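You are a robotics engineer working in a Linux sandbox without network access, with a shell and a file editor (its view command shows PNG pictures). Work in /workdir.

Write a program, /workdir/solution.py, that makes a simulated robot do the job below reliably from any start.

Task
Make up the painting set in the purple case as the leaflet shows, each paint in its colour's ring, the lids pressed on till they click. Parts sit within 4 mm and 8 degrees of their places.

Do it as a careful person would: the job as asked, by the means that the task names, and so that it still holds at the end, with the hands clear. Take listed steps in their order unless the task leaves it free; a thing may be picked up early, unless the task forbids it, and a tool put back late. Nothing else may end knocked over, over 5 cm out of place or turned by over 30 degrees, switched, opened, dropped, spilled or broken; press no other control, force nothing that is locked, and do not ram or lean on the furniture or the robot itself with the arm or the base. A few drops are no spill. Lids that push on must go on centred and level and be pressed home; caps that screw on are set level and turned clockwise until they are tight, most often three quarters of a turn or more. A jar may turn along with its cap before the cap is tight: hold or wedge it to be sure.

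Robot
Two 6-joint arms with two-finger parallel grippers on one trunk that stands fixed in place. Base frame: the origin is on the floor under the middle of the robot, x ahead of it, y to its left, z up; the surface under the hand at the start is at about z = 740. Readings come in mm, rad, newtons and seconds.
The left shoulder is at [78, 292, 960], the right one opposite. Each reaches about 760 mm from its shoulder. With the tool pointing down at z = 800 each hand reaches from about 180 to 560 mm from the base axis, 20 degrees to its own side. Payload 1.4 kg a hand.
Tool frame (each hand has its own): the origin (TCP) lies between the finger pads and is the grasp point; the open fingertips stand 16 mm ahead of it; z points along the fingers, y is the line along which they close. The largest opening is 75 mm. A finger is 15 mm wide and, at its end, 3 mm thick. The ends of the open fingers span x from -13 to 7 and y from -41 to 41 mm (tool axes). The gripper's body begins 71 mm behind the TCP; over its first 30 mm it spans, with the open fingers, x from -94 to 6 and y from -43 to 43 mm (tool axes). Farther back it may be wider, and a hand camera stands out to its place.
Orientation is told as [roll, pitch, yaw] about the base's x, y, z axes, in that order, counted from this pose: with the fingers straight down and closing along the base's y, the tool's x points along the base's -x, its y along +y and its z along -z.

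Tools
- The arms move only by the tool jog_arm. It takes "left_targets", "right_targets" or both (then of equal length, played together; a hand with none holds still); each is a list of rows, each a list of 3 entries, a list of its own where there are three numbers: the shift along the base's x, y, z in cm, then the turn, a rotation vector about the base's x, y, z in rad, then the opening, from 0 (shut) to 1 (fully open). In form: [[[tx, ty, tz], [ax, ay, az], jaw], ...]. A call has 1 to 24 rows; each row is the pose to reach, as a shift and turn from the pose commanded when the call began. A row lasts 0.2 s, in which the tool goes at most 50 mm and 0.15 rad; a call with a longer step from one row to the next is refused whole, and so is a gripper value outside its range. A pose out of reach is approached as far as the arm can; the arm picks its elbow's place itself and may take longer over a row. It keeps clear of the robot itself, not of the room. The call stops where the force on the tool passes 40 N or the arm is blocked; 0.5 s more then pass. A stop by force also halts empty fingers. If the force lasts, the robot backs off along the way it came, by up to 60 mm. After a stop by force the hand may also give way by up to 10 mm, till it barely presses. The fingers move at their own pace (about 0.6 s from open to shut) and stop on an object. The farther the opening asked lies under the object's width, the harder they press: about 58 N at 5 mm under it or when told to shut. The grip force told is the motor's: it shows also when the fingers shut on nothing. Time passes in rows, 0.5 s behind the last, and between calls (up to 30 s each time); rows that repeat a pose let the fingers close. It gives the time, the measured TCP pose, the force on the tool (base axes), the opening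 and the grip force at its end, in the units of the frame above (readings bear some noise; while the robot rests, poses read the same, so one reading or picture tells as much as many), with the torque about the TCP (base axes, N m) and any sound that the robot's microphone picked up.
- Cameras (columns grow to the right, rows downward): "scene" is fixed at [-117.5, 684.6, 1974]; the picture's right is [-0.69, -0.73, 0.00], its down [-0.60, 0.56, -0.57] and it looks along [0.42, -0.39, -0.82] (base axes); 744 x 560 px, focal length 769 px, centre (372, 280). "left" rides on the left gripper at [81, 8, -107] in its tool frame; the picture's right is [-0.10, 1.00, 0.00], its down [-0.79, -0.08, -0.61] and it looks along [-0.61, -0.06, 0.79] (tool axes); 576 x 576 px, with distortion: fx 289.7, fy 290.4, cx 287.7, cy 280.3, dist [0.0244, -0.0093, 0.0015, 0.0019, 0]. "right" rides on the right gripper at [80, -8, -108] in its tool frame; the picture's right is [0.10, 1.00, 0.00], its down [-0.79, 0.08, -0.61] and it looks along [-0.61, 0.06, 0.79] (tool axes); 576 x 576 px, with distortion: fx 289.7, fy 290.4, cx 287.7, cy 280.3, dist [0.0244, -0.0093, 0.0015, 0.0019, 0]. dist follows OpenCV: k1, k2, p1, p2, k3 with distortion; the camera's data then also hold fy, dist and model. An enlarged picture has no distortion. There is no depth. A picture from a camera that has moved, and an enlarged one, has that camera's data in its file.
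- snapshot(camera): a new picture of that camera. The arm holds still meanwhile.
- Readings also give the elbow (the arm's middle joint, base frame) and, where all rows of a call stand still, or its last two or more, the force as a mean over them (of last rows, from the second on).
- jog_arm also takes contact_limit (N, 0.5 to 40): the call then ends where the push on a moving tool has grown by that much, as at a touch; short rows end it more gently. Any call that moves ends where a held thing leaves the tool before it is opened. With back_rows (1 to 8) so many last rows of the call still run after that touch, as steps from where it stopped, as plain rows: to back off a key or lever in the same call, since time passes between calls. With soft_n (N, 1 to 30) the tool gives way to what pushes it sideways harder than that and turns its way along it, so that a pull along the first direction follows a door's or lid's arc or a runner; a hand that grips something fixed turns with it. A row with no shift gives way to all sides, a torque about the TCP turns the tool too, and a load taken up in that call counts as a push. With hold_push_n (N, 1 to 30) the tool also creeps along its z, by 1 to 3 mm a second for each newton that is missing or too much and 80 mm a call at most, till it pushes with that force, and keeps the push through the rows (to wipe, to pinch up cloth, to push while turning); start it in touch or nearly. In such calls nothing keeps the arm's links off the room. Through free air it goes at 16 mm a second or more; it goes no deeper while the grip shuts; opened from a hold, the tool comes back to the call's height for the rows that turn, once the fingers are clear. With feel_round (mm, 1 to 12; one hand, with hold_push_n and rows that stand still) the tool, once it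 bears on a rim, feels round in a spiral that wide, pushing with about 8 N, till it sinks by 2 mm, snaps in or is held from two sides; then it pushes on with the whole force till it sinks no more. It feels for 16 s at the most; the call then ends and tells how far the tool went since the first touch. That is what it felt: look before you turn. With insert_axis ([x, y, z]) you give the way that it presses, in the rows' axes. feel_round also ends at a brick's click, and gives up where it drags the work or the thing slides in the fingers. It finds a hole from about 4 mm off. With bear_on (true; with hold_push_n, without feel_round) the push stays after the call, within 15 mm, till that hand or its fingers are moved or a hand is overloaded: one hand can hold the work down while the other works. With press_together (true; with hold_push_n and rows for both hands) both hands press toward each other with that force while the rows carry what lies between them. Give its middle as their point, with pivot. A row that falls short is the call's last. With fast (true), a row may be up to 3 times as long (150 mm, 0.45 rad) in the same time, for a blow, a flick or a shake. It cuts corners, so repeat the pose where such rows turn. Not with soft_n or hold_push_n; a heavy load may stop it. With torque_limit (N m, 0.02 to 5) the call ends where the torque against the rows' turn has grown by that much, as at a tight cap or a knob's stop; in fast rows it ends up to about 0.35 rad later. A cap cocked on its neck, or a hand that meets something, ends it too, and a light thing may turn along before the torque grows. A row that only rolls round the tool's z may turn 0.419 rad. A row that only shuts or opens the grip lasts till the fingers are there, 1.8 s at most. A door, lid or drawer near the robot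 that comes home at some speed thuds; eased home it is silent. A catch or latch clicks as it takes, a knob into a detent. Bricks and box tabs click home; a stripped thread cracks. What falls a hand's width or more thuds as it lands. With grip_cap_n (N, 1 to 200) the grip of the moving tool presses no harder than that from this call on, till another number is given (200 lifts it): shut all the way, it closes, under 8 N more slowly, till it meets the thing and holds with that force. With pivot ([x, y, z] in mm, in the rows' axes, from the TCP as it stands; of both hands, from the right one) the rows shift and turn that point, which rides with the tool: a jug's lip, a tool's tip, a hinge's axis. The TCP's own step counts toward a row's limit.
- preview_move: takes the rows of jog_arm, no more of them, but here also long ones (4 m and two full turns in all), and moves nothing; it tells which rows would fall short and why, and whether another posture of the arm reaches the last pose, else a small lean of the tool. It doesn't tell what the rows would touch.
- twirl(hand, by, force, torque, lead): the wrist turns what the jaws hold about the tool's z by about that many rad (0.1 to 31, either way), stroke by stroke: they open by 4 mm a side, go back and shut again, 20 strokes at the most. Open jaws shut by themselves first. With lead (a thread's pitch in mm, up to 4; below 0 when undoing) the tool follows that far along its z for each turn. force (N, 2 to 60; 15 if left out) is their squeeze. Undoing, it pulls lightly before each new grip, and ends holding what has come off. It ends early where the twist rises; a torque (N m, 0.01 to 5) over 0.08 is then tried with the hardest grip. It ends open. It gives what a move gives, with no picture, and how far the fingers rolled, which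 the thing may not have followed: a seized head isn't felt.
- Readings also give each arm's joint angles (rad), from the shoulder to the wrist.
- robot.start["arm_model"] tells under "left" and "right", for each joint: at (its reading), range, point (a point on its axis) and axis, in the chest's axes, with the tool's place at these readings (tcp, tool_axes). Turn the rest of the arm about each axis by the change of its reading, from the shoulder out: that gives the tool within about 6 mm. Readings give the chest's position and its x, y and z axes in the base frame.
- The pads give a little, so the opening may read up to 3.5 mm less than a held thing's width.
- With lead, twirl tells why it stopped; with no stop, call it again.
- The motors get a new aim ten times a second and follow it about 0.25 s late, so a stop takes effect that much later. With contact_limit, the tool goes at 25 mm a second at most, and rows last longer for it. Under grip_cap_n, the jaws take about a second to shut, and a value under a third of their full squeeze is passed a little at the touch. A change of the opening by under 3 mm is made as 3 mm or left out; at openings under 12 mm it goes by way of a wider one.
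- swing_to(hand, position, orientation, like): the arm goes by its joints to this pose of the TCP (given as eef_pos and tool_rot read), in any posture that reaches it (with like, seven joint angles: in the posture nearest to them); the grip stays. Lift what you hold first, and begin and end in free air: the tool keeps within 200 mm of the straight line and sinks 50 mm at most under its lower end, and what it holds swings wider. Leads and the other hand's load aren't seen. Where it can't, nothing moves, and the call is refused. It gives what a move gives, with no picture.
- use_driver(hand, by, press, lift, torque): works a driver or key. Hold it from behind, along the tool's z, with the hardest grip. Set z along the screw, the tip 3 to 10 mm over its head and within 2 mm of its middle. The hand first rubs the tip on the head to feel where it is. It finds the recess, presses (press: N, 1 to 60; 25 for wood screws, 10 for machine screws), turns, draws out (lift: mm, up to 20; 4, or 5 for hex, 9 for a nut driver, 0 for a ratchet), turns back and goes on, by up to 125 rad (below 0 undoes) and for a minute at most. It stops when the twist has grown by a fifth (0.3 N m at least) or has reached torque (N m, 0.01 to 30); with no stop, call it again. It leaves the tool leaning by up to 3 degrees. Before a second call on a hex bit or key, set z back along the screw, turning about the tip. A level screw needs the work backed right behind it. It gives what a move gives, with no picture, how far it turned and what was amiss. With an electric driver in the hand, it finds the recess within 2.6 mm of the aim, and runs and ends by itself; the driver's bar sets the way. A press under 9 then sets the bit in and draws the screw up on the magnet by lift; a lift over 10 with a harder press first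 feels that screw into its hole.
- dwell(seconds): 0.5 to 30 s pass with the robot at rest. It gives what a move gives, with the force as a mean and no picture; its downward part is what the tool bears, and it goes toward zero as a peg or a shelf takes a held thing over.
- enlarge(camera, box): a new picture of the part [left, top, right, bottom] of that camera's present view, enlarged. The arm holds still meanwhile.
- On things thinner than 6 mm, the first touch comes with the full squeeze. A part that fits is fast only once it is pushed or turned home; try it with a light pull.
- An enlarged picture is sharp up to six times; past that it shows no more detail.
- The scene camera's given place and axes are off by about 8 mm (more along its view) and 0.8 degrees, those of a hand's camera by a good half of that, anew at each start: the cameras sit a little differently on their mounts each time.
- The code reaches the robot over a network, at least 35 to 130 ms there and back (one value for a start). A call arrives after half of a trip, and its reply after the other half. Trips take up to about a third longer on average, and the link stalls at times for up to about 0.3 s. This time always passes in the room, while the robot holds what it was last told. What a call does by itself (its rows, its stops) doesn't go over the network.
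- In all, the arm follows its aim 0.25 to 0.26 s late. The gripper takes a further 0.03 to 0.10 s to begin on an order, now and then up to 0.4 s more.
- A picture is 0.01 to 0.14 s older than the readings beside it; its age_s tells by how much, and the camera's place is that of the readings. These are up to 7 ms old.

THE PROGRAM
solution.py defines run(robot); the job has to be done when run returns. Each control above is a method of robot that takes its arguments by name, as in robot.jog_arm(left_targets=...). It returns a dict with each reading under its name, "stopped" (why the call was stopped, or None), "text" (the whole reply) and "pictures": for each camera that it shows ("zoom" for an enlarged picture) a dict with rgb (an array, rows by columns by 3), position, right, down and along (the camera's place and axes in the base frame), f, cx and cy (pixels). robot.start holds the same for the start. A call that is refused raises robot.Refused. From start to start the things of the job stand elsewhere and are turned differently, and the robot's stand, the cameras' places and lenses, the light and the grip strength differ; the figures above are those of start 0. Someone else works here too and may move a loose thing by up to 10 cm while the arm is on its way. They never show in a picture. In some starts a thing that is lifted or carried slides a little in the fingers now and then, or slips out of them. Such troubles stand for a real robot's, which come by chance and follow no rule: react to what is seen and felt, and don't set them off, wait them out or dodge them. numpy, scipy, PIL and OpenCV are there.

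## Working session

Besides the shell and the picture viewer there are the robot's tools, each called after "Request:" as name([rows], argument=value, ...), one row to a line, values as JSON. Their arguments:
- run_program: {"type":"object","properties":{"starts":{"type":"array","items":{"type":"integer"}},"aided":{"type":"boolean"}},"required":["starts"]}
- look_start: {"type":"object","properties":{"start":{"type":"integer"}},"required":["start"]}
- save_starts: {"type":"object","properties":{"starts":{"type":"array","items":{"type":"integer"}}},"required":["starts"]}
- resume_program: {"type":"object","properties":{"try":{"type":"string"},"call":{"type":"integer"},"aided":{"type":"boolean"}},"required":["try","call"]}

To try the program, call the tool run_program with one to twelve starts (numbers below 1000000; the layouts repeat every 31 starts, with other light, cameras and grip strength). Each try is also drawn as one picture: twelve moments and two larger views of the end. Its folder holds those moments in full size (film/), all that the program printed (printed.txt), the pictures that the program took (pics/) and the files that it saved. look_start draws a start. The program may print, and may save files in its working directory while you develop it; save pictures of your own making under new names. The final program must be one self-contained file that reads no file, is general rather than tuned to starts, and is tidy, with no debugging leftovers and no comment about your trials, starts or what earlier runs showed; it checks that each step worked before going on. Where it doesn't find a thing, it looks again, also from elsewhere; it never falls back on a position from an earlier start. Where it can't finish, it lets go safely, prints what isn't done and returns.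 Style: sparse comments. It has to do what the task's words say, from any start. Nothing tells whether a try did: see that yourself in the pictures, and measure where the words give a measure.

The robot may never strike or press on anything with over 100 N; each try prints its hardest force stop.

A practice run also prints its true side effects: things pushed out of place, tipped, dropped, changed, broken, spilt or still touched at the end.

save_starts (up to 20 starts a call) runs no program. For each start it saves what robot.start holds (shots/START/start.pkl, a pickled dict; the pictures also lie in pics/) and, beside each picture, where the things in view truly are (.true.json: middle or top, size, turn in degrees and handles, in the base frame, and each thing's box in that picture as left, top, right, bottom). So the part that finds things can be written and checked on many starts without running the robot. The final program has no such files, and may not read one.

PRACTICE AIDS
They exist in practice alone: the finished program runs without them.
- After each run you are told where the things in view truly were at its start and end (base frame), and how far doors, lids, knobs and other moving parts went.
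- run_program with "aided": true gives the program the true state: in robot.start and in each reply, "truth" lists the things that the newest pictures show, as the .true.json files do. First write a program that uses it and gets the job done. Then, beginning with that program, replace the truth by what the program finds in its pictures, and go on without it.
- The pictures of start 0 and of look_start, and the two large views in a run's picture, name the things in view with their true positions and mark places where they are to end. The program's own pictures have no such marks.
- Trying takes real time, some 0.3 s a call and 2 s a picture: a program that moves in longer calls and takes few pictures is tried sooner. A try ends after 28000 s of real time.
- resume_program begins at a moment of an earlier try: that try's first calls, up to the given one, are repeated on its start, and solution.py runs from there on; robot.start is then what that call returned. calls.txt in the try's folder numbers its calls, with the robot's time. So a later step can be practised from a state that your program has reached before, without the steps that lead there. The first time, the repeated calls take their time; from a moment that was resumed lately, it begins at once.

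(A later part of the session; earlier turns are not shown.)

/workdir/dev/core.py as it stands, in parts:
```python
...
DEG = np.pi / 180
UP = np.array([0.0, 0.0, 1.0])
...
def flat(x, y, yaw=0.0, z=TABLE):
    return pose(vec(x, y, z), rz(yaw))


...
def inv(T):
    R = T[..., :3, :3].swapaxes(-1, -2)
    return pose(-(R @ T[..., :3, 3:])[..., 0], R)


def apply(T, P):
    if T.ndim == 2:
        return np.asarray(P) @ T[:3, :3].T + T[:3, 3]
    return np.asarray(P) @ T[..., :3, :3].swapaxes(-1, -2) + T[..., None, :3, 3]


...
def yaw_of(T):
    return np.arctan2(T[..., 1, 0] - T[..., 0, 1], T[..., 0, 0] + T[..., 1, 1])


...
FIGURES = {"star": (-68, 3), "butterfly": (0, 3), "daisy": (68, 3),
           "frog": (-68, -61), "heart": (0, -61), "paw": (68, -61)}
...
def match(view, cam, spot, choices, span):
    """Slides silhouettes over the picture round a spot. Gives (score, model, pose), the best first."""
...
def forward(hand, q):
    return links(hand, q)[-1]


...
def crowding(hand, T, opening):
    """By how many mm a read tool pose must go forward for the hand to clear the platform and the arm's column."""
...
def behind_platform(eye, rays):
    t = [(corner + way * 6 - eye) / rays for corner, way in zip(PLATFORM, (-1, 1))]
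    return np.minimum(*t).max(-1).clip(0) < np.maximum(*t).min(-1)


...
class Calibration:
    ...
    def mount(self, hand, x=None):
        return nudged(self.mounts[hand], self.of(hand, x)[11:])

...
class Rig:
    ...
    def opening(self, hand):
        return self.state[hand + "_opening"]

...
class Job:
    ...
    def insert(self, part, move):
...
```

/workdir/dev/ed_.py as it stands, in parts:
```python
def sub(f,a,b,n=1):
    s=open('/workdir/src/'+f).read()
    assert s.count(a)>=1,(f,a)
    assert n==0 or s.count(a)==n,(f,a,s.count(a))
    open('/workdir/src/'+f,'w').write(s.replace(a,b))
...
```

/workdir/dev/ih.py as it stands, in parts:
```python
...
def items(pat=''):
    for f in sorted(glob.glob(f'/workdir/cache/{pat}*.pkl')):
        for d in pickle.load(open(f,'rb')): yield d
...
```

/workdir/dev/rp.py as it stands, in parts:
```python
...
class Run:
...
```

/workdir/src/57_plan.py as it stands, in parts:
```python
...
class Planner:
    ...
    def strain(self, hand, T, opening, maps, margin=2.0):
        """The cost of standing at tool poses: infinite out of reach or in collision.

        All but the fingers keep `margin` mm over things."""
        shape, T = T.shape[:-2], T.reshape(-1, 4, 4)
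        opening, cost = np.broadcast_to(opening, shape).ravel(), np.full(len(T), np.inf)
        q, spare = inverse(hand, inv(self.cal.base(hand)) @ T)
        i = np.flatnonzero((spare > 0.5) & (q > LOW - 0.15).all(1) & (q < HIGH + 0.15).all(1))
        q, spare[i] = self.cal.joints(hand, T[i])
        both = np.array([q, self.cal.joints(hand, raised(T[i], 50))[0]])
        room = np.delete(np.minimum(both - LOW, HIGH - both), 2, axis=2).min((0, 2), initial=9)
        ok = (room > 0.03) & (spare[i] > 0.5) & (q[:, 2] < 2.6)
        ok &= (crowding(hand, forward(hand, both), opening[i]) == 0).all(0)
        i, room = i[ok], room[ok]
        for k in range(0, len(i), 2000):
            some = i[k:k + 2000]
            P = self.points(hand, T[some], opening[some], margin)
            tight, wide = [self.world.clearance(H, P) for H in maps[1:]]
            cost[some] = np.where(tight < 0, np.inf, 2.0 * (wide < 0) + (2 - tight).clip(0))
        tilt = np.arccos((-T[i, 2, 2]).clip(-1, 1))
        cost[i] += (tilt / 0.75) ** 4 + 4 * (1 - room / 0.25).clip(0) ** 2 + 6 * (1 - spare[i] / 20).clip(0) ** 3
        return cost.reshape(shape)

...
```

```bash
cd /workdir && cp -r src dev/src_036 && cd dev && cat q1.py && python3 - <<'E'
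from ed_ import *
sub("57_plan.py", """        ok &= (crowding(hand, forward(hand, both), opening[i]) == 0).all(0)
""", """        ok &= (crowding(hand, forward(hand, both), opening[i]) == 0).all(0)
        eyes = (T[i] @ self.cal.mount(hand))[:, :3, 3] + np.array([0, 50])[:, None, None] * UP
        ok &= ~behind_platform(eyes, T[i, :3, 3] - [25, 0, 10] - eyes).any(0)
""")
E
cd .. && python3 dev/build.py && time python3 dev/q1.py 24 26 28 21 12 29 2>&1 | cut -c1-220 | head -120
```

```text
import sys,time; sys.path.insert(0,'dev')
from p1 import *; from common import *
def mk(s):
    st=start(s); rd=lambda h:pose(st[h+'_eef_pos'],Rotation.from_euler('xyz',st[h+'_tool_rot']).as_matrix()@DOWN)
    cal=Calibration({h:inv(rd(h))@given_pose(st['pictures'][h]) for h in SIDE}); TR=truth(s); t=TR[0]; cal.x[40:]=*t['centre'][:2],t['yaw']*DEG
    W=World(cal); v=View(st['pictures']['scene'],'scene'); case=cal.case()
    eye=align_case_roughly(v,inv(case)@v.given,stiffness(15,1.5)); eye=align_case(v,eye,stiffness(10,1),reaches=(4,3,2))[0]
    W.chart(v,case@eye); W.find_leaflet()
    x0=min(t['centre'][0] for t in TR)-45; W.green[:]=(W.grid[...,0]>x0)&(abs(W.grid[...,1]-60)<640); W.dark[:]=0; W.mat[:]=0; cal.x[[6,23]]=float(__import__('os').environ.get('BX',0)); cal.x[[3,20]]=cal.x[6]/240
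    for t in TR[1:]:
        m=MODELS[kind(t['name'])]; yaw=t['yaw']*DEG
        if m.name=='brush': yaw=np.pi+wrap(yaw-np.pi,np.pi)
        p=W.lost(m.name)[0]; p.pose=flat(*t['centre'][:2],yaw,t['foot_top_z'][0])
        W.put(p,p.pose)
    return W
if __name__=='__main__':
  G={}
  for s in map(int,sys.argv[1:]):
    W=mk(s); P=Planner(W); P.grasps=G; t0=time.time(); out=[]; hand=None
    far=lambda p:-min(norm(p.xy-root(h)[:2]) for h in SIDE)
    for names in (list(FIGURES),['brush'],list(PAINTS),['lid']):
        for p in sorted([p for n in names for p in W.loose(n)],key=far):
            name=p.model.name; txt=name[:4]+':'
            for k in range(5):
                places=[q for q in (SLOTS if name=='brush' else PAINTS if name=='lid' else [name]) if not any(o.place==q and o.model is p.model for o in W.parts)]
                m=P.plan(p,places,hand)
                if m is None: txt+='FAIL'; break
                hand=m.hand; txt+=f"{hand[0]}{np.arccos(-m.grasp[2,2])/DEG:.0f}"+(f"({m.cost:.0f})" if k==0 else '')
                if m.place: p.place=m.place; break
                D=isinstance(m,Drag); p.pose=pose(39*m.pull)@p.pose if D else m.goal; txt+='D' if D else 't'
            if len(txt)>13 or 'FAIL' in txt: out.append(txt)
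    print(s,'L' if W.leaflet is not None else '-',round(time.time()-t0),' '.join(out),flush=True)
24 L 15 butt:l36(13)tl0
26 L 1 
28 L 1 
21 L 1 
12 L 1 
29 L 1 
real	0m22.165s
user	0m21.780s
sys	0m0.337s
```

```bash
cd /workdir && grep -n "eyes" src/57_plan.py solution.py | head; (python3 dev/q1.py $(seq 0 15) > /tmp/a.txt 2>&1 & python3 dev/q1.py $(seq 16 30) > /tmp/b.txt 2>&1; wait); cat /tmp/a.txt /tmp/b.txt | cut -c1-200; ls runs 2>/dev/null | tail -5; ls -d */ | head -30
```

```text
src/57_plan.py:122:        eyes = (T[i] @ self.cal.mount(hand))[:, :3, 3] + np.array([0, 50])[:, None, None] * UP
src/57_plan.py:123:        ok &= ~behind_platform(eyes, T[i, :3, 3] - [25, 0, 10] - eyes).any(0)
solution.py:1591:        eyes = (T[i] @ self.cal.mount(hand))[:, :3, 3] + np.array([0, 50])[:, None, None] * UP
solution.py:1592:        ok &= ~behind_platform(eyes, T[i, :3, 3] - [25, 0, 10] - eyes).any(0)
0 L 17 star:l54(3)Dl45 blue:l57(3)Dl45
1 L 2 pink:r0(9)tl27
2 L 1 
3 L 1 
4 L 1 
5 L 4 butt:r60(7)Dr49 red:r69(9)Dr55tl19
6 L 1 
7 L 4 hear:l34(11)tl19 red:r63(5)Dr52tl34
8 L 2 
9 L 2 
10 L 1 
11 L 1 
12 L 1 
13 L 3 red:r57(8)Dr52tl0
14 L 1 
15 L 1 
16 L 16 butt:r40(13)tr19
17 L 2 pink:r60(4)Dr45
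18 L 1 
19 L 2 butt:l19(10)tr10
20 L 2 butt:l34(11)tl0
21 L 1 
22 L 1 
23 L 2 
24 L 2 butt:l36(13)tl0
25 L 2 hear:l34(11)tl0
26 L 1 
27 L 1 
28 L 1 
29 L 1 
30 L 2 
032_start43
033_start39
034_start43
035_start39
036_start43
cache/
dev/
pics/
runs/
shots/
src/
start0/
```

```bash
cd /workdir && cat dev/x_peek.py dev/rp.py dev/tail.py dev/head.py dev/build.py; ls runs | tail -30; cat dev/st2.py
```

```text
import numpy as np, pickle
def run(robot):
    st=robot.start
    h=min(('left','right'),key=lambda h:st[h+'_eef_pos'][2])
    a=robot.enlarge(camera=h,box=[190,170,390,370])['pictures']['zoom']; b=robot.enlarge(camera=h,box=[0,0,576,576])['pictures']['zoom']
    pickle.dump((h,a,b),open('peek.pkl','wb'))
"""Replay helpers."""
import sys,glob,pickle; sys.path.insert(0,'/workdir/dev')
from core import *; import core; from rec import *; from mont import mont; from common import *
np.set_printoptions(suppress=True,precision=1,linewidth=190)
def rd(r,h): return pose(r[h+'_eef_pos'],Rotation.from_euler('xyz',r[h+'_tool_rot']).as_matrix()@DOWN)
def qq(r,h): return np.delete(r[h+'_joint angles'],2)
class Run:
    def __init__(s,name):
        s.d=sorted(glob.glob('/workdir/runs/'+name+'*'))[0]; s.all=load(s.d); s.L={l['n']:l for l in s.all if 'call' in l}
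        last={}
        for n in sorted(s.L):
            r=s.L[n]['r']; last.update({k:v for k,v in r.items() if k.startswith(('left','right'))}); r.update(last)
        s.fits=[l for l in s.all if l.get('tag')=='fit']
        n=int(s.d.split('start')[-1]); import json
        j=lambda h:json.load(open(f'{s.d}/pics/000_{h}.json'))
        s.mounts={}
        for l in s.L.values():
            if l['call']=='enlarge' and l['kw']['camera'] in SIDE and l['kw']['camera'] not in s.mounts and l['kw']['box'][2]-l['kw']['box'][0]>570:
                h=l['kw']['camera']; s.mounts[h]=inv(rd(l['r'],h))@given_pose(l['r']['pictures']['zoom'])
    def cal(s,n):
        c=Calibration(s.mounts); f=min(s.fits,key=lambda f:abs(f['n']-n)); c.x=f['x'].copy(); return c
    def view(s,n,cal=None):
        l=s.L[n]; h=l['kw']['camera']; v=View(pic(l),h)
        if h in SIDE: v.q,v.opening=qq(l['r'],h),l['r'][h+'_opening']; hide_gripper(v,(cal or s.cal(n)).mount(h),1.5)
        return v
def aims(R):
    """n -> (hand, list of commanded poses of the rows)"""
    A={}; out={}
    for n in sorted(R.L):
        l=R.L[n]; kw=l['kw']; r=l['r']
        if l['call']=='swing_to':
            h=kw['hand']; A[h]=pose(kw['position'],Rotation.from_euler('xyz',kw['orientation']).as_matrix()@DOWN); out[n]=(h,[A[h]])
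        elif l['call']=='jog_arm':
            h='left' if 'left_targets' in kw else 'right'
            if h not in A: continue
            Ts=[nudged(A[h],np.r_[np.array(a)*10,b]) for a,b,c in kw[h+'_targets']]; out[n]=(h,Ts)
            A[h]=rd(r,h) if r['stopped'] else Ts[-1]
    return out
def run(robot):
    robot=_R[0]=_Rec(robot); robot.job=Job(robot)
    try: robot.job.run()
    finally: note('clock',robot.job.rig.state['clock'])
import sys as _sys; _sys.path.insert(0,'/workdir/dev')
from rec import Rec as _Rec
import numpy as _np
_np.set_printoptions(suppress=True,precision=1,linewidth=190)
_R=[None]; _IMS=[]
def note(*a):
    r=_R[0]
    a=[f"[{r.n if r else 0}]"]+[f"{x:.2f}" if isinstance(x,(float,_np.floating)) else x for x in a]
    if r:
        with open('notes.txt','a') as f: print(*a,file=f)
    if not r or a[1] in ('SETBACK','clock'): print(*a,flush=True)
def show(v,cam,f,size=75,px=240):
    r=_R[0]
    c=v.project(cam,f.pose[:3,3]+[0,0,8]); s=v.f/((f.pose[:3,3]-cam[:3,3])@cam[:3,2])*size/px*(2 if f.model.name=='brush' else 1)
    g=np.arange(px)-px/2; im=sample(v.rgb,c+s*vec(*np.meshgrid(g,g)))
    eye=inv(f.pose)@cam
    for P,col in((f.points,(255,0,0)),(v.project(eye,f.model.edges(eye[:3,3])[0]),(0,0,255))):
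        for u in P: cv2.circle(im,tuple(((((u-c)/s+px/2)*16).clip(-9999,99999)).round().astype(int)),12,col,-1,cv2.LINE_AA,4)
    cv2.putText(im,f'{r.n if r else 0} {f.model.name} {f.share:.2f} {f.shown:.2f}',(3,12),0,.45,(255,255,0))
    if r: cv2.imwrite(f'fit_{r.n:04d}.jpg',im[...,::-1]); r.note(tag='fit',name=f.model.name,pose=f.pose,cam=cam,share=f.share,case=r.job.cal.case(),x=r.job.cal.x,held=r.job.held)
    else: _IMS.append(im)
"""core.py: for offline use; solution.py: the dev build, or the final one with `final`."""
import glob,sys,re
text=''.join(open(f).read() for f in sorted(glob.glob('/workdir/src/*.py')))
head,tail=[open(f'/workdir/dev/{n}.py').read() for n in ('head','tail')]
open('/workdir/dev/core.py','w').write(head+text)
if 'final' in sys.argv:
    open('/workdir/solution.py','w').write(''.join(l for l in text.splitlines(True) if not l.rstrip().endswith('# dev')))
else:
    extra=open(sys.argv[1]).read() if len(sys.argv)>1 else ''
    open('/workdir/solution.py','w').write(head+text+'\n'+extra+'\n'+tail)
026_start18
026_start20
026_start21
026_start22
026_start24
026_start25
026_start27
026_start29
026_start6
027_start24
028_start24
029_start24
030_start11
030_start24
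030_start29
030_start30
030_start32
030_start33
030_start39
030_start41
030_start43
030_start52
030_start57
030_start59
031_start39
032_start43
033_start39
034_start43
035_start39
036_start43
"""st2.py PREFIX.. : stroke success by kind and tilt"""
import sys,re,glob,collections,numpy as np
np.set_printoptions(suppress=True,precision=1,linewidth=190)
rows=[]
for p in sys.argv[1:]:
  for d in sorted(glob.glob('/workdir/runs/'+p+'*')):
    k=0
    for l in open(d+'/notes.txt'):
        m=re.match(r'\[(\d+)\] PLAN (\w+) \[.*?\] (\w+) ([-\d.]+) (.*) ([\d.]+)',l)
        if m: tilt=float(m[4]); hand=m[3]; k=0; cost=float(m[6])
        m=re.match(r'\[(\d+)\] poise \[(.*?)\].*miss \[(.*?)\]',l)
        if m: off,miss=[np.array(m[i].split(),float) for i in (2,3)]
        m=re.match(r'\[(\d+)\] EDGE (\w+) u \[(.*?)\] end \[(.*?)\]',l)
        if m:
            kind=m[2] if m[2] in('lid','brush') else 'pot' if m[2] in('red','yellow','green','blue','pink') else 'fig'
            u,end=[np.array(m[i].split(),float) for i in (3,4)]
            v=np.array([-u[1],u[0]]); rows.append((kind,tilt,k,end[2]<-3.2,end[:2]@u,end[:2]@v,end[2],u[0],d.split('/')[-1],int(m[1]),m[2],off,miss,cost)); k+=1
for kind in('fig','brush','pot','lid'):
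    for lo,hi in((0,12),(12,30),(30,42),(42,47),(47,53),(53,61)):
        r=[x for x in rows if x[0]==kind and lo<=x[1]<hi]
        if not r: continue
        f=[x for x in r if x[2]==0]; ok=np.array([x[4:7] for x in r if x[3]]).reshape(-1,3)
        print(kind,lo,hi,'first',sum(x[3] for x in f),'/',len(f),'later',sum(x[3] for x in r if x[2]),'/',len(r)-len(f),'ok end mean',ok.mean(0),'sd',ok.std(0))
for x in rows:
    if not x[3] and len(sys.argv)<3: print(x[8][4:],x[9],x[10],x[1],x[2],'ux',x[7],'end u,v,z',np.array(x[4:7]),'off',x[11],'miss',x[12])
```

```bash
cd /workdir && python3 dev/st2.py 030 | cut -c1-170 | head -110
```

```text
fig 0 12 first 39 / 40 later 0 / 5 ok end mean [-0.1 -0.  -6.8] sd [1.  0.8 1.2]
fig 12 30 first 19 / 23 later 0 / 20 ok end mean [-0.3  0.1 -6.4] sd [1.  0.6 1. ]
fig 30 42 first 8 / 10 later 0 / 10 ok end mean [-0.4 -0.3 -6.5] sd [0.7 0.8 0.6]
fig 42 47 first 3 / 4 later 1 / 4 ok end mean [ 0.8  0.2 -6.7] sd [1.6 1.1 0.3]
fig 47 53 first 0 / 1 later 1 / 2 ok end mean [-4.7 -2.2 -5.8] sd [0. 0. 0.]
brush 0 12 first 7 / 7 later 0 / 0 ok end mean [ 0.   0.1 -7.3] sd [0.7 0.7 0.9]
brush 12 30 first 13 / 13 later 0 / 0 ok end mean [-0.4 -0.4 -7.5] sd [1.4 0.8 1. ]
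brush 30 42 first 4 / 4 later 0 / 0 ok end mean [ 0.3  0.  -7.5] sd [0.9 0.6 0.2]
pot 0 12 first 23 / 23 later 0 / 0 ok end mean [-0.7 -0.1 -8.8] sd [1.1 0.5 0.7]
pot 12 30 first 23 / 23 later 0 / 0 ok end mean [-0.8  0.4 -8.8] sd [1.2 0.9 0.6]
pot 30 42 first 9 / 9 later 0 / 0 ok end mean [-0.8  0.6 -8.5] sd [0.7 0.9 0.6]
pot 42 47 first 3 / 3 later 0 / 0 ok end mean [-0.7  0.8 -8.2] sd [0.8 0.9 0.5]
pot 53 61 first 1 / 1 later 0 / 0 ok end mean [ 0.4  0.7 -8.9] sd [0. 0. 0.]
lid 0 12 first 27 / 28 later 1 / 1 ok end mean [-0.2  0.1 -8.1] sd [1.  0.8 0.4]
lid 12 30 first 15 / 17 later 2 / 3 ok end mean [-0.8  0.7 -8.1] sd [0.5 0.9 0.5]
lid 30 42 first 7 / 7 later 0 / 0 ok end mean [-0.3  0.9 -8.2] sd [0.7 0.8 0.4]
lid 42 47 first 3 / 3 later 0 / 0 ok end mean [-0.7  1.2 -7.1] sd [0.4 0.7 0.7]
lid 47 53 first 2 / 2 later 0 / 0 ok end mean [-0.3  0.2 -7.3] sd [0.3 0.2 0.1]
start24 382 lid 0.0 0 ux 0.5 end u,v,z [ 0.5  0.3 -0.8] off [-0.2  1.7  2. ] miss [0.6 0.9 1. ]
start32 83 paw 34.0 0 ux -0.9 end u,v,z [ 0.4 -1.  -2.4] off [ 2.3 -2.4  4.3] miss [ 1.9 -0.9  3.1]
start32 87 paw 34.0 1 ux -0.9 end u,v,z [ 0.4  0.2 -1.7] off [ 1.8 -1.4  3. ] miss [ 1.8 -0.8  2.1]
start32 91 paw 34.0 2 ux -0.9 end u,v,z [ 1.  -0.8 -1.9] off [-0.4 -1.7  2. ] miss [ 0.3 -0.7  1.4]
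start32 95 paw 34.0 3 ux -0.9 end u,v,z [-0.7 -1.7 -1.9] off [1.1 0.  2.9] miss [ 1.3 -0.   1.8]
start32 99 paw 34.0 4 ux -0.9 end u,v,z [ 1.9  0.2 -2.2] off [ 1.  -1.3  2. ] miss [ 0.9 -1.1  1.5]
start32 103 paw 34.0 5 ux -0.9 end u,v,z [ 0.1 -1.2 -2.3] off [ 0.  -0.6  2.5] miss [ 1.  -0.3  1.6]
start33 269 lid 19.0 0 ux -0.9 end u,v,z [-0.2  0.4 -1.3] off [ 1.8  1.9 -0.1] miss [1.5 0.6 0.6]
start33 273 lid 19.0 1 ux -0.9 end u,v,z [ 1.3 -0.7 -1.8] off [1.1 0.1 1. ] miss [0.9 0.1 1.3]
start39 108 paw 34.0 0 ux -0.8 end u,v,z [-1.1  0.3 -0.4] off [-0.  -0.3  1.4] miss [0.3 0.1 0.6]
start39 112 paw 34.0 1 ux -0.8 end u,v,z [-0.6  0.   0.3] off [1.9 1.4 4.7] miss [1.2 1.5 3.2]
start39 116 paw 34.0 2 ux -0.8 end u,v,z [-1.5 -0.9  0.7] off [ 0.1 -0.9  0.9] miss [ 0.4 -0.2  0.3]
start39 120 paw 34.0 3 ux -0.8 end u,v,z [-2.  -0.2  0.4] off [2.4 0.4 4.5] miss [1.2 0.6 2.2]
start39 124 paw 34.0 4 ux -0.8 end u,v,z [-0.9 -0.3  0.2] off [1.1 0.5 2.1] miss [1.1 0.4 1.2]
start39 128 paw 34.0 5 ux -0.8 end u,v,z [-5.   2.1  1. ] off [1.8 0.  2.9] miss [1.  0.4 1.9]
start39 157 paw 27.0 0 ux -1.0 end u,v,z [-2.6  0.5 -0.9] off [2.3 2.5 2.5] miss [1.2 0.6 1.9]
start39 161 paw 27.0 1 ux -1.0 end u,v,z [-1.7  0.6 -0.5] off [1.7 1.3 3.4] miss [0.8 0.7 2.2]
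start39 165 paw 27.0 2 ux -1.0 end u,v,z [-2.   0.2 -1. ] off [2.2 0.7 4.4] miss [1.5 0.5 2.9]
start39 169 paw 27.0 3 ux -1.0 end u,v,z [-2.3  0.1 -0.5] off [ 1.8 -0.1  1.6] miss [0.8 0.2 0.8]
start39 173 paw 27.0 4 ux -1.0 end u,v,z [-0.9  0.4 -1. ] off [1.3 0.8 3.1] miss [0.6 0.5 1.6]
start39 177 paw 27.0 5 ux -1.0 end u,v,z [-2.4  0.  -0.8] off [1.6 1.  2.2] miss [0.9 0.6 1.4]
start39 204 paw 27.0 0 ux -1.0 end u,v,z [-2.4  0.5 -1.2] off [0.8 3.9 3.5] miss [1.4 1.2 2.3]
start39 208 paw 27.0 1 ux -1.0 end u,v,z [-1.5 -0.  -1.4] off [2.2 1.  2.4] miss [1.  0.5 1.4]
start39 212 paw 27.0 2 ux 1.0 end u,v,z [ 2.1  0.4 -1. ] off [1.8 1.5 3.5] miss [1.2 0.7 2.5]
start39 216 paw 27.0 3 ux 1.0 end u,v,z [ 2.5 -0.1 -1.7] off [2.6 1.4 6. ] miss [1.8 0.7 3.8]
start39 220 paw 27.0 4 ux -1.0 end u,v,z [ 0.   0.7 -1.5] off [2.8 0.4 2.8] miss [0.9 1.3 1.7]
start39 224 paw 27.0 5 ux -1.0 end u,v,z [-2.8  1.2 -0.9] off [1.3 0.2 1.2] miss [0.9 0.3 0.9]
start39 281 paw 27.0 0 ux -1.0 end u,v,z [-2.4  0.6 -1.9] off [0.6 2.2 3.9] miss [1.  1.  2.1]
start39 285 paw 27.0 1 ux -1.0 end u,v,z [-1.2  0.4 -2.5] off [2.6 0.1 4.7] miss [1.  0.  1.7]
start39 289 paw 27.0 2 ux 1.0 end u,v,z [ 1.8  0.9 -2.6] off [1.  0.7 1.8] miss [0.4 0.5 0.9]
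start39 293 paw 27.0 3 ux 1.0 end u,v,z [ 2.1  0.4 -2.3] off [ 0.1 -0.5 -3.4] miss [-0.7 -0.3 -2.7]
start39 297 paw 27.0 4 ux -1.0 end u,v,z [ 0.8 -2.4 -1.3] off [2.2 0.8 4. ] miss [1.  0.8 1.9]
start39 301 paw 27.0 5 ux -1.0 end u,v,z [-5.3  3.1 -1.8] off [ 1.9 -0.   1.1] miss [1.  0.3 0.3]
start39 477 lid 19.0 0 ux -1.0 end u,v,z [-1.   1.2 -1.2] off [1.9 0.6 1.5] miss [0.1 0.6 1.8]
start41 130 star 52.0 0 ux 0.5 end u,v,z [2.5 8.8 5.6] off [ 1.8 -2.7  1.6] miss [ 0.7 -0.3  1.6]
start41 135 star 52.0 1 ux 0.5 end u,v,z [-1.8 -2.8  3.3] off [ 1.1 -2.1  2.8] miss [ 0.7 -0.4  2.5]
start41 310 star 45.0 0 ux 0.6 end u,v,z [11.2 11.6 16.2] off [ 2.8 -0.4  2.9] miss [ 0.7 -0.2  2.7]
start41 314 star 45.0 1 ux -0.7 end u,v,z [-3.5  1.3 -0.6] off [-0.6  0.1  1.6] miss [ 0.9 -0.5  1.2]
start41 318 star 45.0 2 ux 0.7 end u,v,z [ 3.2  3.2 -0.2] off [1.6 0.3 1.4] miss [ 0.8 -0.1  1.1]
start41 322 star 45.0 3 ux 0.7 end u,v,z [ 9.   1.3 10.6] off [ 3.1 -2.1  3.2] miss [ 1.1 -0.2  2.9]
start43 127 butterfly 19.0 0 ux 0.8 end u,v,z [-1.3 -0.  -1.1] off [ 1.5 -3.8  2.4] miss [ 1.1 -1.3  1.9]
start43 131 butterfly 19.0 1 ux 0.8 end u,v,z [-0.2 -0.1 -1. ] off [ 1.1 -1.9  0.9] miss [ 1.  -0.9  0.9]
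start43 135 butterfly 19.0 2 ux -0.8 end u,v,z [-0.8 -0.4 -1.6] off [ 0.5 -2.9  1. ] miss [ 0.3 -1.4  0.7]
start43 139 butterfly 19.0 3 ux -0.8 end u,v,z [-0.5 -0.5 -1.2] off [ 1.7 -1.8  3. ] miss [ 1.  -1.1  2.1]
start43 143 butterfly 19.0 4 ux 0.8 end u,v,z [-0.8 -0.  -1. ] off [ 1.1 -1.5  2.5] miss [ 1.1 -0.9  2.1]
start43 147 butterfly 19.0 5 ux 0.8 end u,v,z [ 0.3 -0.4 -1.3] off [ 0.1 -1.3  0.3] miss [ 0.3 -0.4  0.4]
start59 114 heart 0.0 0 ux 0.6 end u,v,z [ 1.4  0.6 -1.7] off [-1.1 -1.9 -0.2] miss [ 0.2 -0.4  0.5]
start59 118 heart 0.0 1 ux 0.6 end u,v,z [ 1.8  1.  -1.6] off [ 0.6 -0.8  2.2] miss [ 1.1 -0.2  1.9]
start59 122 heart 0.0 2 ux -0.6 end u,v,z [-2.8  0.8 -0.9] off [ 3.  -3.1  1.8] miss [ 1.9 -1.3  1.7]
start59 126 heart 0.0 3 ux -0.6 end u,v,z [-3.5  0.5 -0.4] off [ 0.3 -0.6  1.1] miss [ 0.6 -0.3  1.1]
start59 130 heart 0.0 4 ux 0.6 end u,v,z [ 1.4  1.1 -1.5] off [-1.3  0.4  1.2] miss [ 0.2 -0.2  1.1]
start59 134 heart 0.0 5 ux 0.6 end u,v,z [ 1.9  0.7 -1.8] off [-0.2  0.   1.1] miss [ 0.8 -0.   0.9]
```

```bash
cd /workdir && cat dev/tr.py | head -50; cat dev/rec.py; sed -n '/^\[9[0-9]\]/,/^\[11[3-9]\]/p' runs/030_start39/notes.txt | cut -c1-200 | head -60
```

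```text
"""tr.py RUN: changes in the true state along an aided run"""
import sys; sys.path.insert(0,'/workdir/dev')
from rec import *; import glob
d=glob.glob('/workdir/runs/'+sys.argv[1]+'*')[0]; seen={}
for l in load(d):
    for t in l.get('r',{}).get('truth') or []:
        k=t['name']; v=tuple(t['centre'])+(t['yaw'],)
        if len(sys.argv)>2 and not any(a in k for a in sys.argv[2:]): continue
        if v not in seen.setdefault(k,[]):
            if seen[k]: print(l['n'],k,v,{a:b for a,b in t.items() if a not in('name','centre','yaw','box','size')})
            seen[k].append(v)
"""Wraps the robot: logs every call and picture for offline study."""
import pickle,time,numpy as np,cv2
class Rec:
    def __init__(s,robot): s.robot=robot; s.start=robot.start; s.Refused=robot.Refused; s.log=[]; s.n=0; s.f=open('log.pkl','wb')
    def note(s,**k): pickle.dump(dict(k,n=s.n),s.f); s.f.flush()
    def __getattr__(s,name):
        def call(**kw):
            t=time.time(); r=getattr(s.robot,name)(**kw); s.n+=1
            out={k:v for k,v in r.items() if k!='pictures'}
            out['pictures']={k:dict(p,rgb=cv2.imencode('.png',p['rgb'])[1]) for k,p in r.get('pictures',{}).items()}
            s.note(call=name,kw=kw,r=out,dt=time.time()-t); return r
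        return call
def load(path):
    out=[]; f=open(path if path.endswith('pkl') else path+'/log.pkl','rb')
    while True:
        try: out.append(pickle.load(f))
        except Exception: return out
def pic(l):
    p=l['r']['pictures']['zoom']; return dict(p,rgb=cv2.imdecode(p['rgb'],1))
def tail(r):
    return ' | '.join(l for l in r['text'].split('\n') if not l.startswith(('stops so','clock','left_','right_','chest','left joints','right joints')))
[90] case left 241 0.72 0.85
[90] seated daisy [ 0.7 -0.7  1.2] [-0.1  0.  -0.3] 0.97 1.00 0.97
[90] PLAN paw [308.2 227.8] right 34.00 paw 2.49
[96] lying paw [-2.7 -0.7 -0.8] 739.20 0.86 0.86 1.00
[97] lying paw [ 0.1 -0.2  0.2] 739.43 0.88 0.89 1.00
[97] PLAN paw [305.6 226.8] right 34.00 paw 1.49
[99] confirm paw [ 0.5  0.  -0.1] [0.2 0.2 0.3] 0.81 0.65 1.00
[99] around [ 1.   1.7 -1.8] -1.33 [0.1 0.1 0.3] miss [ 0.5  1.6 -1.7] [0.2 0.2 1.5]
[101] confirm paw [-0.3  0.2 -0.2] [-0.3  0.3  0. ] 0.81 0.62 1.00
[101] around [-0.9  1.   0.9] 0.67 [ 0.1 -0.1  0.3] miss [-0.6  0.7  1.1] [0.6 1.5 0.2]
[102] gripped 44.90 46.14 21.50
[103] in hand [0.2 0.2 1.2] [0.4 0.2 0.3] 0.74 0.62 1
[103] sides [inf 1.8]
[106] in hand [-0.   0.  -0.1] [ 0.1 -0.   0.2] 0.77 0.64 1
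[107] case right 93 0.72 0.44
[107] poise [-0.  -0.3  1.4] [-0.2 -0.3  0.1] miss [0.3 0.1 0.6]
[108] EDGE paw u [-0.8  0.6] end [ 0.7 -0.9 -0.4] [-0.8 -0.4  0.3]
[108] sides [inf 1.7]
[110] in hand [-0.2  0.2  0.1] [-0.1 -0.1  0.2] 0.79 0.62 2
[111] case right 88 0.75 0.80
[111] poise [1.9 1.4 4.7] [ 0.3 -0.5  0.1] miss [1.2 1.5 3.2]
[112] EDGE paw u [-0.8  0.6] end [ 0.5 -0.4  0.3] [-0.9 -0.1 -0.1]
[112] sides [inf 1.8]
[114] in hand [ 0.6 -0.1 -0.2] [ 0.3 -0.3  0.6] 0.78 0.64 0
```

```bash
cd /workdir && python3 - <<'E'
import sys; sys.path.insert(0,'dev')
from rp import *
R=Run('030_start39')
for n in (96,97,99,101,103,106,107,108,110,111,112):
    l=R.L[n]; t=l['r'].get('truth') or []
    print(n,l['call'],len(t),[(x['name'],x['centre'],x['yaw'],{k:v for k,v in x.items() if k not in('name','centre','yaw','box')}) for x in t if 'paw' in x['name'] or 'case' in x['name']])
E
python3 dev/tr.py 030_start39 paw case | head -30 | cut -c1-200
```

```text
96 enlarge 16 [('painting set case', [511.0, -4.0, 749.0], -6.0, {'size': [320.0, 208.0, 18.0], 'tilt': 0, 'foot_top_z': [740.0, 758.0]}), ('chunky plaster paw', [310.0, 226.0, 749.0], 134.0, {'size': [42.0, 47.0, 18.0], 'tilt': 0, 'foot_top_z': [740.0, 758.0]})]
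97 enlarge 16 [('painting set case', [511.0, -4.0, 749.0], -6.0, {'size': [320.0, 208.0, 18.0], 'tilt': 0, 'foot_top_z': [740.0, 758.0]}), ('chunky plaster paw', [310.0, 226.0, 749.0], 134.0, {'size': [42.0, 47.0, 18.0], 'tilt': 0, 'foot_top_z': [740.0, 758.0]})]
99 enlarge 16 [('painting set case', [511.0, -4.0, 749.0], -6.0, {'size': [320.0, 208.0, 18.0], 'tilt': 0, 'foot_top_z': [740.0, 758.0]}), ('chunky plaster paw', [310.0, 226.0, 749.0], 134.0, {'size': [42.0, 47.0, 18.0], 'tilt': 0, 'foot_top_z': [740.0, 758.0]})]
101 enlarge 16 [('painting set case', [511.0, -4.0, 749.0], -6.0, {'size': [320.0, 208.0, 18.0], 'tilt': 0, 'foot_top_z': [740.0, 758.0]}), ('chunky plaster paw', [310.0, 226.0, 749.0], 134.0, {'size': [42.0, 47.0, 18.0], 'tilt': 0, 'foot_top_z': [740.0, 758.0]})]
103 enlarge 16 [('painting set case', [511.0, -4.0, 749.0], -6.0, {'size': [320.0, 208.0, 18.0], 'tilt': 0, 'foot_top_z': [740.0, 758.0]}), ('chunky plaster paw', [308.0, 225.0, 749.0], 133.0, {'size': [42.0, 47.0, 18.0], 'tilt': 0, 'foot_top_z': [740.0, 758.0]})]
106 enlarge 16 [('painting set case', [511.0, -4.0, 749.0], -6.0, {'size': [320.0, 208.0, 18.0], 'tilt': 0, 'foot_top_z': [740.0, 758.0]}), ('chunky plaster paw', [575.0, -72.0, 775.0], -6.0, {'size': [42.0, 47.0, 18.0], 'tilt': 8, 'foot_top_z': [762.0, 788.0]})]
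107 enlarge 16 [('painting set case', [511.0, -4.0, 749.0], -6.0, {'size': [320.0, 208.0, 18.0], 'tilt': 0, 'foot_top_z': [740.0, 758.0]}), ('chunky plaster paw', [575.0, -72.0, 775.0], -6.0, {'size': [42.0, 47.0, 18.0], 'tilt': 8, 'foot_top_z': [762.0, 788.0]})]
108 jog_arm 16 [('painting set case', [511.0, -4.0, 749.0], -6.0, {'size': [320.0, 208.0, 18.0], 'tilt': 0, 'foot_top_z': [740.0, 758.0]}), ('chunky plaster paw', [574.0, -69.0, 765.0], -6.0, {'size': [42.0, 47.0, 18.0], 'tilt': 1, 'foot_top_z': [755.0, 774.0]})]
110 enlarge 16 [('painting set case', [511.0, -4.0, 749.0], -6.0, {'size': [320.0, 208.0, 18.0], 'tilt': 0, 'foot_top_z': [740.0, 758.0]}), ('chunky plaster paw', [573.0, -74.0, 772.0], -6.0, {'size': [42.0, 47.0, 18.0], 'tilt': 8, 'foot_top_z': [758.0, 785.0]})]
111 enlarge 16 [('painting set case', [511.0, -4.0, 749.0], -6.0, {'size': [320.0, 208.0, 18.0], 'tilt': 0, 'foot_top_z': [740.0, 758.0]}), ('chunky plaster paw', [573.0, -74.0, 772.0], -6.0, {'size': [42.0, 47.0, 18.0], 'tilt': 8, 'foot_top_z': [758.0, 785.0]})]
112 jog_arm 16 [('painting set case', [511.0, -4.0, 749.0], -6.0, {'size': [320.0, 208.0, 18.0], 'tilt': 0, 'foot_top_z': [740.0, 758.0]}), ('chunky plaster paw', [573.0, -69.0, 765.0], -7.0, {'size': [42.0, 47.0, 18.0], 'tilt': 1, 'foot_top_z': [755.0, 774.0]})]
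88 painting set case (511.0, -4.0, 749.0, -6.0) {'tilt': 0, 'foot_top_z': [740.0, 758.0]}
102 chunky plaster paw (308.0, 225.0, 749.0, 133.0) {'tilt': 0, 'foot_top_z': [740.0, 758.0]}
104 chunky plaster paw (477.0, 47.0, 795.0, 48.0) {'tilt': 5, 'foot_top_z': [783.0, 806.0]}
105 chunky plaster paw (575.0, -72.0, 775.0, -6.0) {'tilt': 8, 'foot_top_z': [762.0, 788.0]}
108 chunky plaster paw (574.0, -69.0, 765.0, -6.0) {'tilt': 1, 'foot_top_z': [755.0, 774.0]}
109 chunky plaster paw (573.0, -74.0, 772.0, -6.0) {'tilt': 8, 'foot_top_z': [758.0, 785.0]}
112 chunky plaster paw (573.0, -69.0, 765.0, -7.0) {'tilt': 1, 'foot_top_z': [755.0, 774.0]}
113 chunky plaster paw (574.0, -71.0, 776.0, -6.0) {'tilt': 8, 'foot_top_z': [762.0, 789.0]}
116 chunky plaster paw (574.0, -69.0, 765.0, -7.0) {'tilt': 1, 'foot_top_z': [755.0, 775.0]}
117 chunky plaster paw (573.0, -73.0, 773.0, -7.0) {'tilt': 8, 'foot_top_z': [760.0, 787.0]}
118 chunky plaster paw (572.0, -73.0, 772.0, -7.0) {'tilt': 8, 'foot_top_z': [759.0, 786.0]}
119 chunky plaster paw (573.0, -73.0, 772.0, -7.0) {'tilt': 8, 'foot_top_z': [759.0, 786.0]}
120 chunky plaster paw (574.0, -70.0, 765.0, -7.0) {'tilt': 1, 'foot_top_z': [755.0, 775.0]}
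121 chunky plaster paw (573.0, -73.0, 774.0, -7.0) {'tilt': 8, 'foot_top_z': [761.0, 788.0]}
124 chunky plaster paw (573.0, -69.0, 765.0, -8.0) {'tilt': 2, 'foot_top_z': [755.0, 775.0]}
125 chunky plaster paw (573.0, -72.0, 773.0, -8.0) {'tilt': 8, 'foot_top_z': [760.0, 787.0]}
128 chunky plaster paw (575.0, -73.0, 766.0, -7.0) {'tilt': 2, 'foot_top_z': [755.0, 776.0]}
129 chunky plaster paw (574.0, -75.0, 800.0, -8.0) {'tilt': 3, 'foot_top_z': [790.0, 811.0]}
130 chunky plaster paw (324.0, 226.0, 766.0, 58.0) {'tilt': 1, 'foot_top_z': [756.0, 776.0]}
132 chunky plaster paw (325.0, 230.0, 749.0, 58.0) {'tilt': 1, 'foot_top_z': [740.0, 759.0]}
133 chunky plaster paw (324.0, 230.0, 749.0, 58.0) {'tilt': 0, 'foot_top_z': [740.0, 758.0]}
152 chunky plaster paw (325.0, 228.0, 751.0, 58.0) {'tilt': 0, 'foot_top_z': [742.0, 760.0]}
154 chunky plaster paw (571.0, -73.0, 775.0, -6.0) {'tilt': 8, 'foot_top_z': [762.0, 787.0]}
157 chunky plaster paw (573.0, -69.0, 765.0, -6.0) {'tilt': 0, 'foot_top_z': [755.0, 774.0]}
158 chunky plaster paw (572.0, -72.0, 774.0, -6.0) {'tilt': 8, 'foot_top_z': [761.0, 787.0]}
161 chunky plaster paw (572.0, -69.0, 765.0, -6.0) {'tilt': 1, 'foot_top_z': [755.0, 775.0]}
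162 chunky plaster paw (571.0, -71.0, 773.0, -6.0) {'tilt': 9, 'foot_top_z': [760.0, 786.0]}
166 chunky plaster paw (572.0, -71.0, 776.0, -6.0) {'tilt': 9, 'foot_top_z': [763.0, 789.0]}
167 chunky plaster paw (571.0, -71.0, 776.0, -6.0) {'tilt': 9, 'foot_top_z': [763.0, 789.0]}
170 chunky plaster paw (572.0, -71.0, 775.0, -6.0) {'tilt': 9, 'foot_top_z': [762.0, 788.0]}
```

```bash
cd /workdir && cat > dev/tv.py <<'E'
"""tv.py RUN name: estimated and true offsets of the held part from its pocket, at poise and after strokes"""
import sys,re; sys.path.insert(0,'/workdir/dev')
from rp import *
R=Run(sys.argv[1]); name=sys.argv[2]
ns=[int(m[1]) for l in open(R.d+'/notes.txt') for m in [re.match(r'\[(\d+)\] EDGE '+name,l)] if m]
def tr(n):
    t=R.L[n]['r']['truth']; c=[x for x in t if 'case' in x['name']][0]; p=[x for x in t if name in x['name']][0]
    C=flat(*c['centre'][:2],c['yaw']*DEG); return np.r_[apply(inv(C),np.array(p['centre']))-[*FIGURES[name],0],p['yaw']-c['yaw'],p['tilt']]
for n in ns:
    f=[f for f in R.fits if f['n']<n and f['name']==name][-1]; g=[f for f in R.fits if f['n']>n][0]
    T=inv(g['case'])@f['pose']; est=apply(T,[0,0,9])-[*FIGURES[name],0]
    print(n,'poise est',est,round(yaw_of(T)/DEG,1),'true',tr(n-1),'| end true',tr(n))
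print('final',tr(max(n for n in R.L if any(name in x['name'] for x in R.L[n]['r'].get('truth') or []) and any('case' in x['name'] for x in R.L[n]['r'].get('truth') or []))))
E
python3 dev/tv.py 030_start39 paw; python3 dev/tv.py 030_start32 paw;  python3 dev/tv.py 030_start43 butterfly; python3 dev/tv.py 030_start59 heart
```

```text
108 poise est [ 0.9 -0.3 35.5] -0.1 true [ 2.8  0.1 35.   0.   8. ] | end true [ 1.4  2.9 25.   0.   1. ]
112 poise est [-0.8 -2.  32.1] -0.1 true [ 1.  -2.1 32.   0.   8. ] | end true [ 0.5  2.8 25.  -1.   1. ]
116 poise est [ 0.7  0.1 35.9] 0.9 true [ 1.7  1.  36.   0.   8. ] | end true [ 1.4  2.9 25.  -1.   1. ]
120 poise est [-1.3 -1.1 32.5] 0.3 true [ 0.9 -1.1 32.  -1.   8. ] | end true [ 1.6  1.9 25.  -1.   1. ]
124 poise est [-0.1 -1.2 34.8] 0.6 true [ 0.9 -1.1 34.  -1.   8. ] | end true [ 0.5  2.8 25.  -2.   2. ]
128 poise est [-0.8 -0.7 34.1] -0.1 true [ 0.8 -0.1 33.  -2.   8. ] | end true [ 2.9 -0.9 26.  -1.   2. ]
157 poise est [-0.9 -2.6 34.2] 0.1 true [-1.1 -1.4 35.   0.   8. ] | end true [ 0.5  2.8 25.   0.   0. ]
161 poise est [-0.3 -1.6 33.3] 0.1 true [-0.2 -0.3 34.   0.   8. ] | end true [-0.5  2.7 25.   0.   1. ]
165 poise est [-0.9 -1.1 32.6] 0.1 true [-1.3  0.6 33.   0.   9. ] | end true [ 0.5  2.8 25.   0.   1. ]
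169 poise est [-0.7 -0.4 35.2] 0.4 true [-1.3  0.6 36.   0.   9. ] | end true [ 0.5  2.8 25.   0.   1. ]
173 poise est [-0.  -1.2 33.9] 0.4 true [-0.3  0.7 34.   0.   9. ] | end true [-0.5  2.7 25.  -1.   1. ]
177 poise est [-0.4 -1.3 34.8] -0.1 true [-0.2 -0.3 35.  -1.   9. ] | end true [ 0.5  2.8 25.   0.   1. ]
204 poise est [ 0.6 -3.3 33. ] 0.6 true [-1.  -2.3 34.   2.   9. ] | end true [ 0.5  2.8 24.   1.   1. ]
208 poise est [-0.9 -1.2 34.4] 1.2 true [-1.2 -0.4 35.   1.   9. ] | end true [-0.5  2.7 25.   0.   1. ]
212 poise est [-2.9 -1.8 33.7] 1.5 true [-3.2 -0.6 34.   2.   9. ] | end true [ 0.6  1.8 24.   0.   0. ]
216 poise est [-3.5 -1.8 31.1] -0.5 true [-4.2 -0.7 32.   0.  10. ] | end true [ 1.7  1.  24.   1.   1. ]
220 poise est [-1.6 -0.6 34.2] 0.4 true [-2.3  0.5 35.   1.   8. ] | end true [-0.4  1.7 24.   0.   1. ]
224 poise est [-0.3 -0.3 35.6] 1.1 true [-0.3  0.7 36.   1.   8. ] | end true [ 0.5  2.8 25.   0.   1. ]
281 poise est [ 0.6 -2.3 33.6] 0.1 true [-1.1 -1.4 34.   0.   9. ] | end true [-0.4  1.7 24.   0.   1. ]
285 poise est [-1.3 -0.5 33. ] 0.3 true [-2.2 -0.5 34.   0.   8. ] | end true [-0.4  1.7 24.   0.   1. ]
289 poise est [-1.4 -0.8 35.8] -0.4 true [-2.2 -0.5 36.   0.   9. ] | end true [ 0.8 -0.1 24.   0.   0. ]
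293 poise est [-0.4  0.5 40.9] 0.3 true [-1.3  0.6 41.   0.   9. ] | end true [ 1.8 -0.  24.   0.   1. ]
297 poise est [-0.8 -1.1 33.5] 0.9 true [-2.1 -1.5 34.   0.   8. ] | end true [-3.7  4.4 25.   0.   0. ]
301 poise est [-0.6 -0.4 36.3] 0.0 true [-2.2 -0.5 37.  -1.   8. ] | end true [ 1.9 -1.  25.  -1.   2. ]
328 poise est [-0.3 -0.3 33.8] 0.7 true [-2.  -2.4 35.   0.   8. ] | end true [ 0.7  1.9 21.   0.   1. ]
final [ 1.7  2.1 17.   1.   0. ]
83 poise est [-0.9  1.9 32.3] -0.2 true [-0.6  2.4 33.   0.   8. ] | end true [ 0.1  0.2 23.  -1.   1. ]
87 poise est [-0.7  1.  33.4] 0.3 true [-0.8  1.4 34.   0.   8. ] | end true [ 1.  -0.9 23.  -1.   1. ]
91 poise est [ 1.4  1.  34.5] 0.1 true [ 2.2  1.  35.   0.   8. ] | end true [-0.  -0.7 23.  -1.   1. ]
95 poise est [-0.2 -0.4 33.9] -0.2 true [ 1.1  0.1 34.  -1.   8. ] | end true [ 1.  -0.9 23.  -1.   1. ]
99 poise est [ 0.1  0.8 34.4] -0.2 true [ 1.2  1.1 35.  -1.   8. ] | end true [-1.  -0.6 23.  -1.   1. ]
103 poise est [ 0.9 -0.1 34.3] 0.1 true [ 1.1  0.1 33.  -1.   8. ] | end true [ 1.1  0.1 23.  -1.   1. ]
129 poise est [-0.7 -0.9 33.4] -0.2 true [-1.5  3.5 33.  -1.   8. ] | end true [ 1.1  0.1 20.  -1.   0. ]
final [ 1.2  1.1 17.   0.   0. ]
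127 poise est [-2.6 -2.3 34.4] 0.3 true [-5. -3. 34.  1. 10.] | end true [-1. -2. 25.  0.  1.]
131 poise est [-0.9 -1.9 35.7] -0.1 true [-3. -3. 36.  0.  9.] | end true [-2. -1. 25.  0.  0.]
135 poise est [-3.7  0.8 36.2] 0.1 true [-5. -1. 36.  0.  8.] | end true [ 0. -2. 25. -1.  1.]
139 poise est [-2.7 -0.6 34.1] -0.1 true [-4. -2. 34.  0.  9.] | end true [-1. -3. 25.  0.  1.]
143 poise est [-0.7 -2.1 34.3] 0.0 true [-2. -3. 34.  0.  9.] | end true [-2. -1. 25.  0.  0.]
147 poise est [-0.3 -1.1 36.4] -0.1 true [-2. -2. 37.  0.  9.] | end true [-2. -1. 24.  0.  1.]
175 poise est [-1.5 -1.5 34.3] -0.1 true [-4. -2. 34.  0.  7.] | end true [-1. -2. 19. -1.  0.]
final [-1. -2. 17. -1.  0.]
114 poise est [-2.5  0.1 36.9] -0.5 true [-0.9 -1.  37.  -1.  10. ] | end true [ 2.1  0.  24.   0.   0. ]
118 poise est [-1.7 -1.5 34.5] 0.1 true [ 0.1 -2.  34.   0.   9. ] | end true [ 2.1  0.  24.   0.   0. ]
122 poise est [-2.2 -2.  34.8] 0.2 true [-0.9 -3.  34.   0.   8. ] | end true [ 4.   1.1 25.   1.   2. ]
126 poise est [ 0.   0.4 35.4] 0.2 true [ 2.1 -1.  35.   0.  10. ] | end true [ 5.   2.1 25.   0.   0. ]
130 poise est [-0.8  0.3 35.6] 0.2 true [ 1.1 -1.  35.   0.   9. ] | end true [ 2.1  0.  24.   0.   0. ]
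134 poise est [-1.  -0.6 35.7] 0.1 true [ 0.1 -2.  36.   0.   9. ] | end true [ 3.1  0.  24.   0.   1. ]
161 poise est [-0.8  0.1 35.3] -0.1 true [ 0.1 -1.  35.   0.   8. ] | end true [ 2.1 -2.  21.   0.   2. ]
final [ 1.1 -2.  17.   1.   0. ]
```

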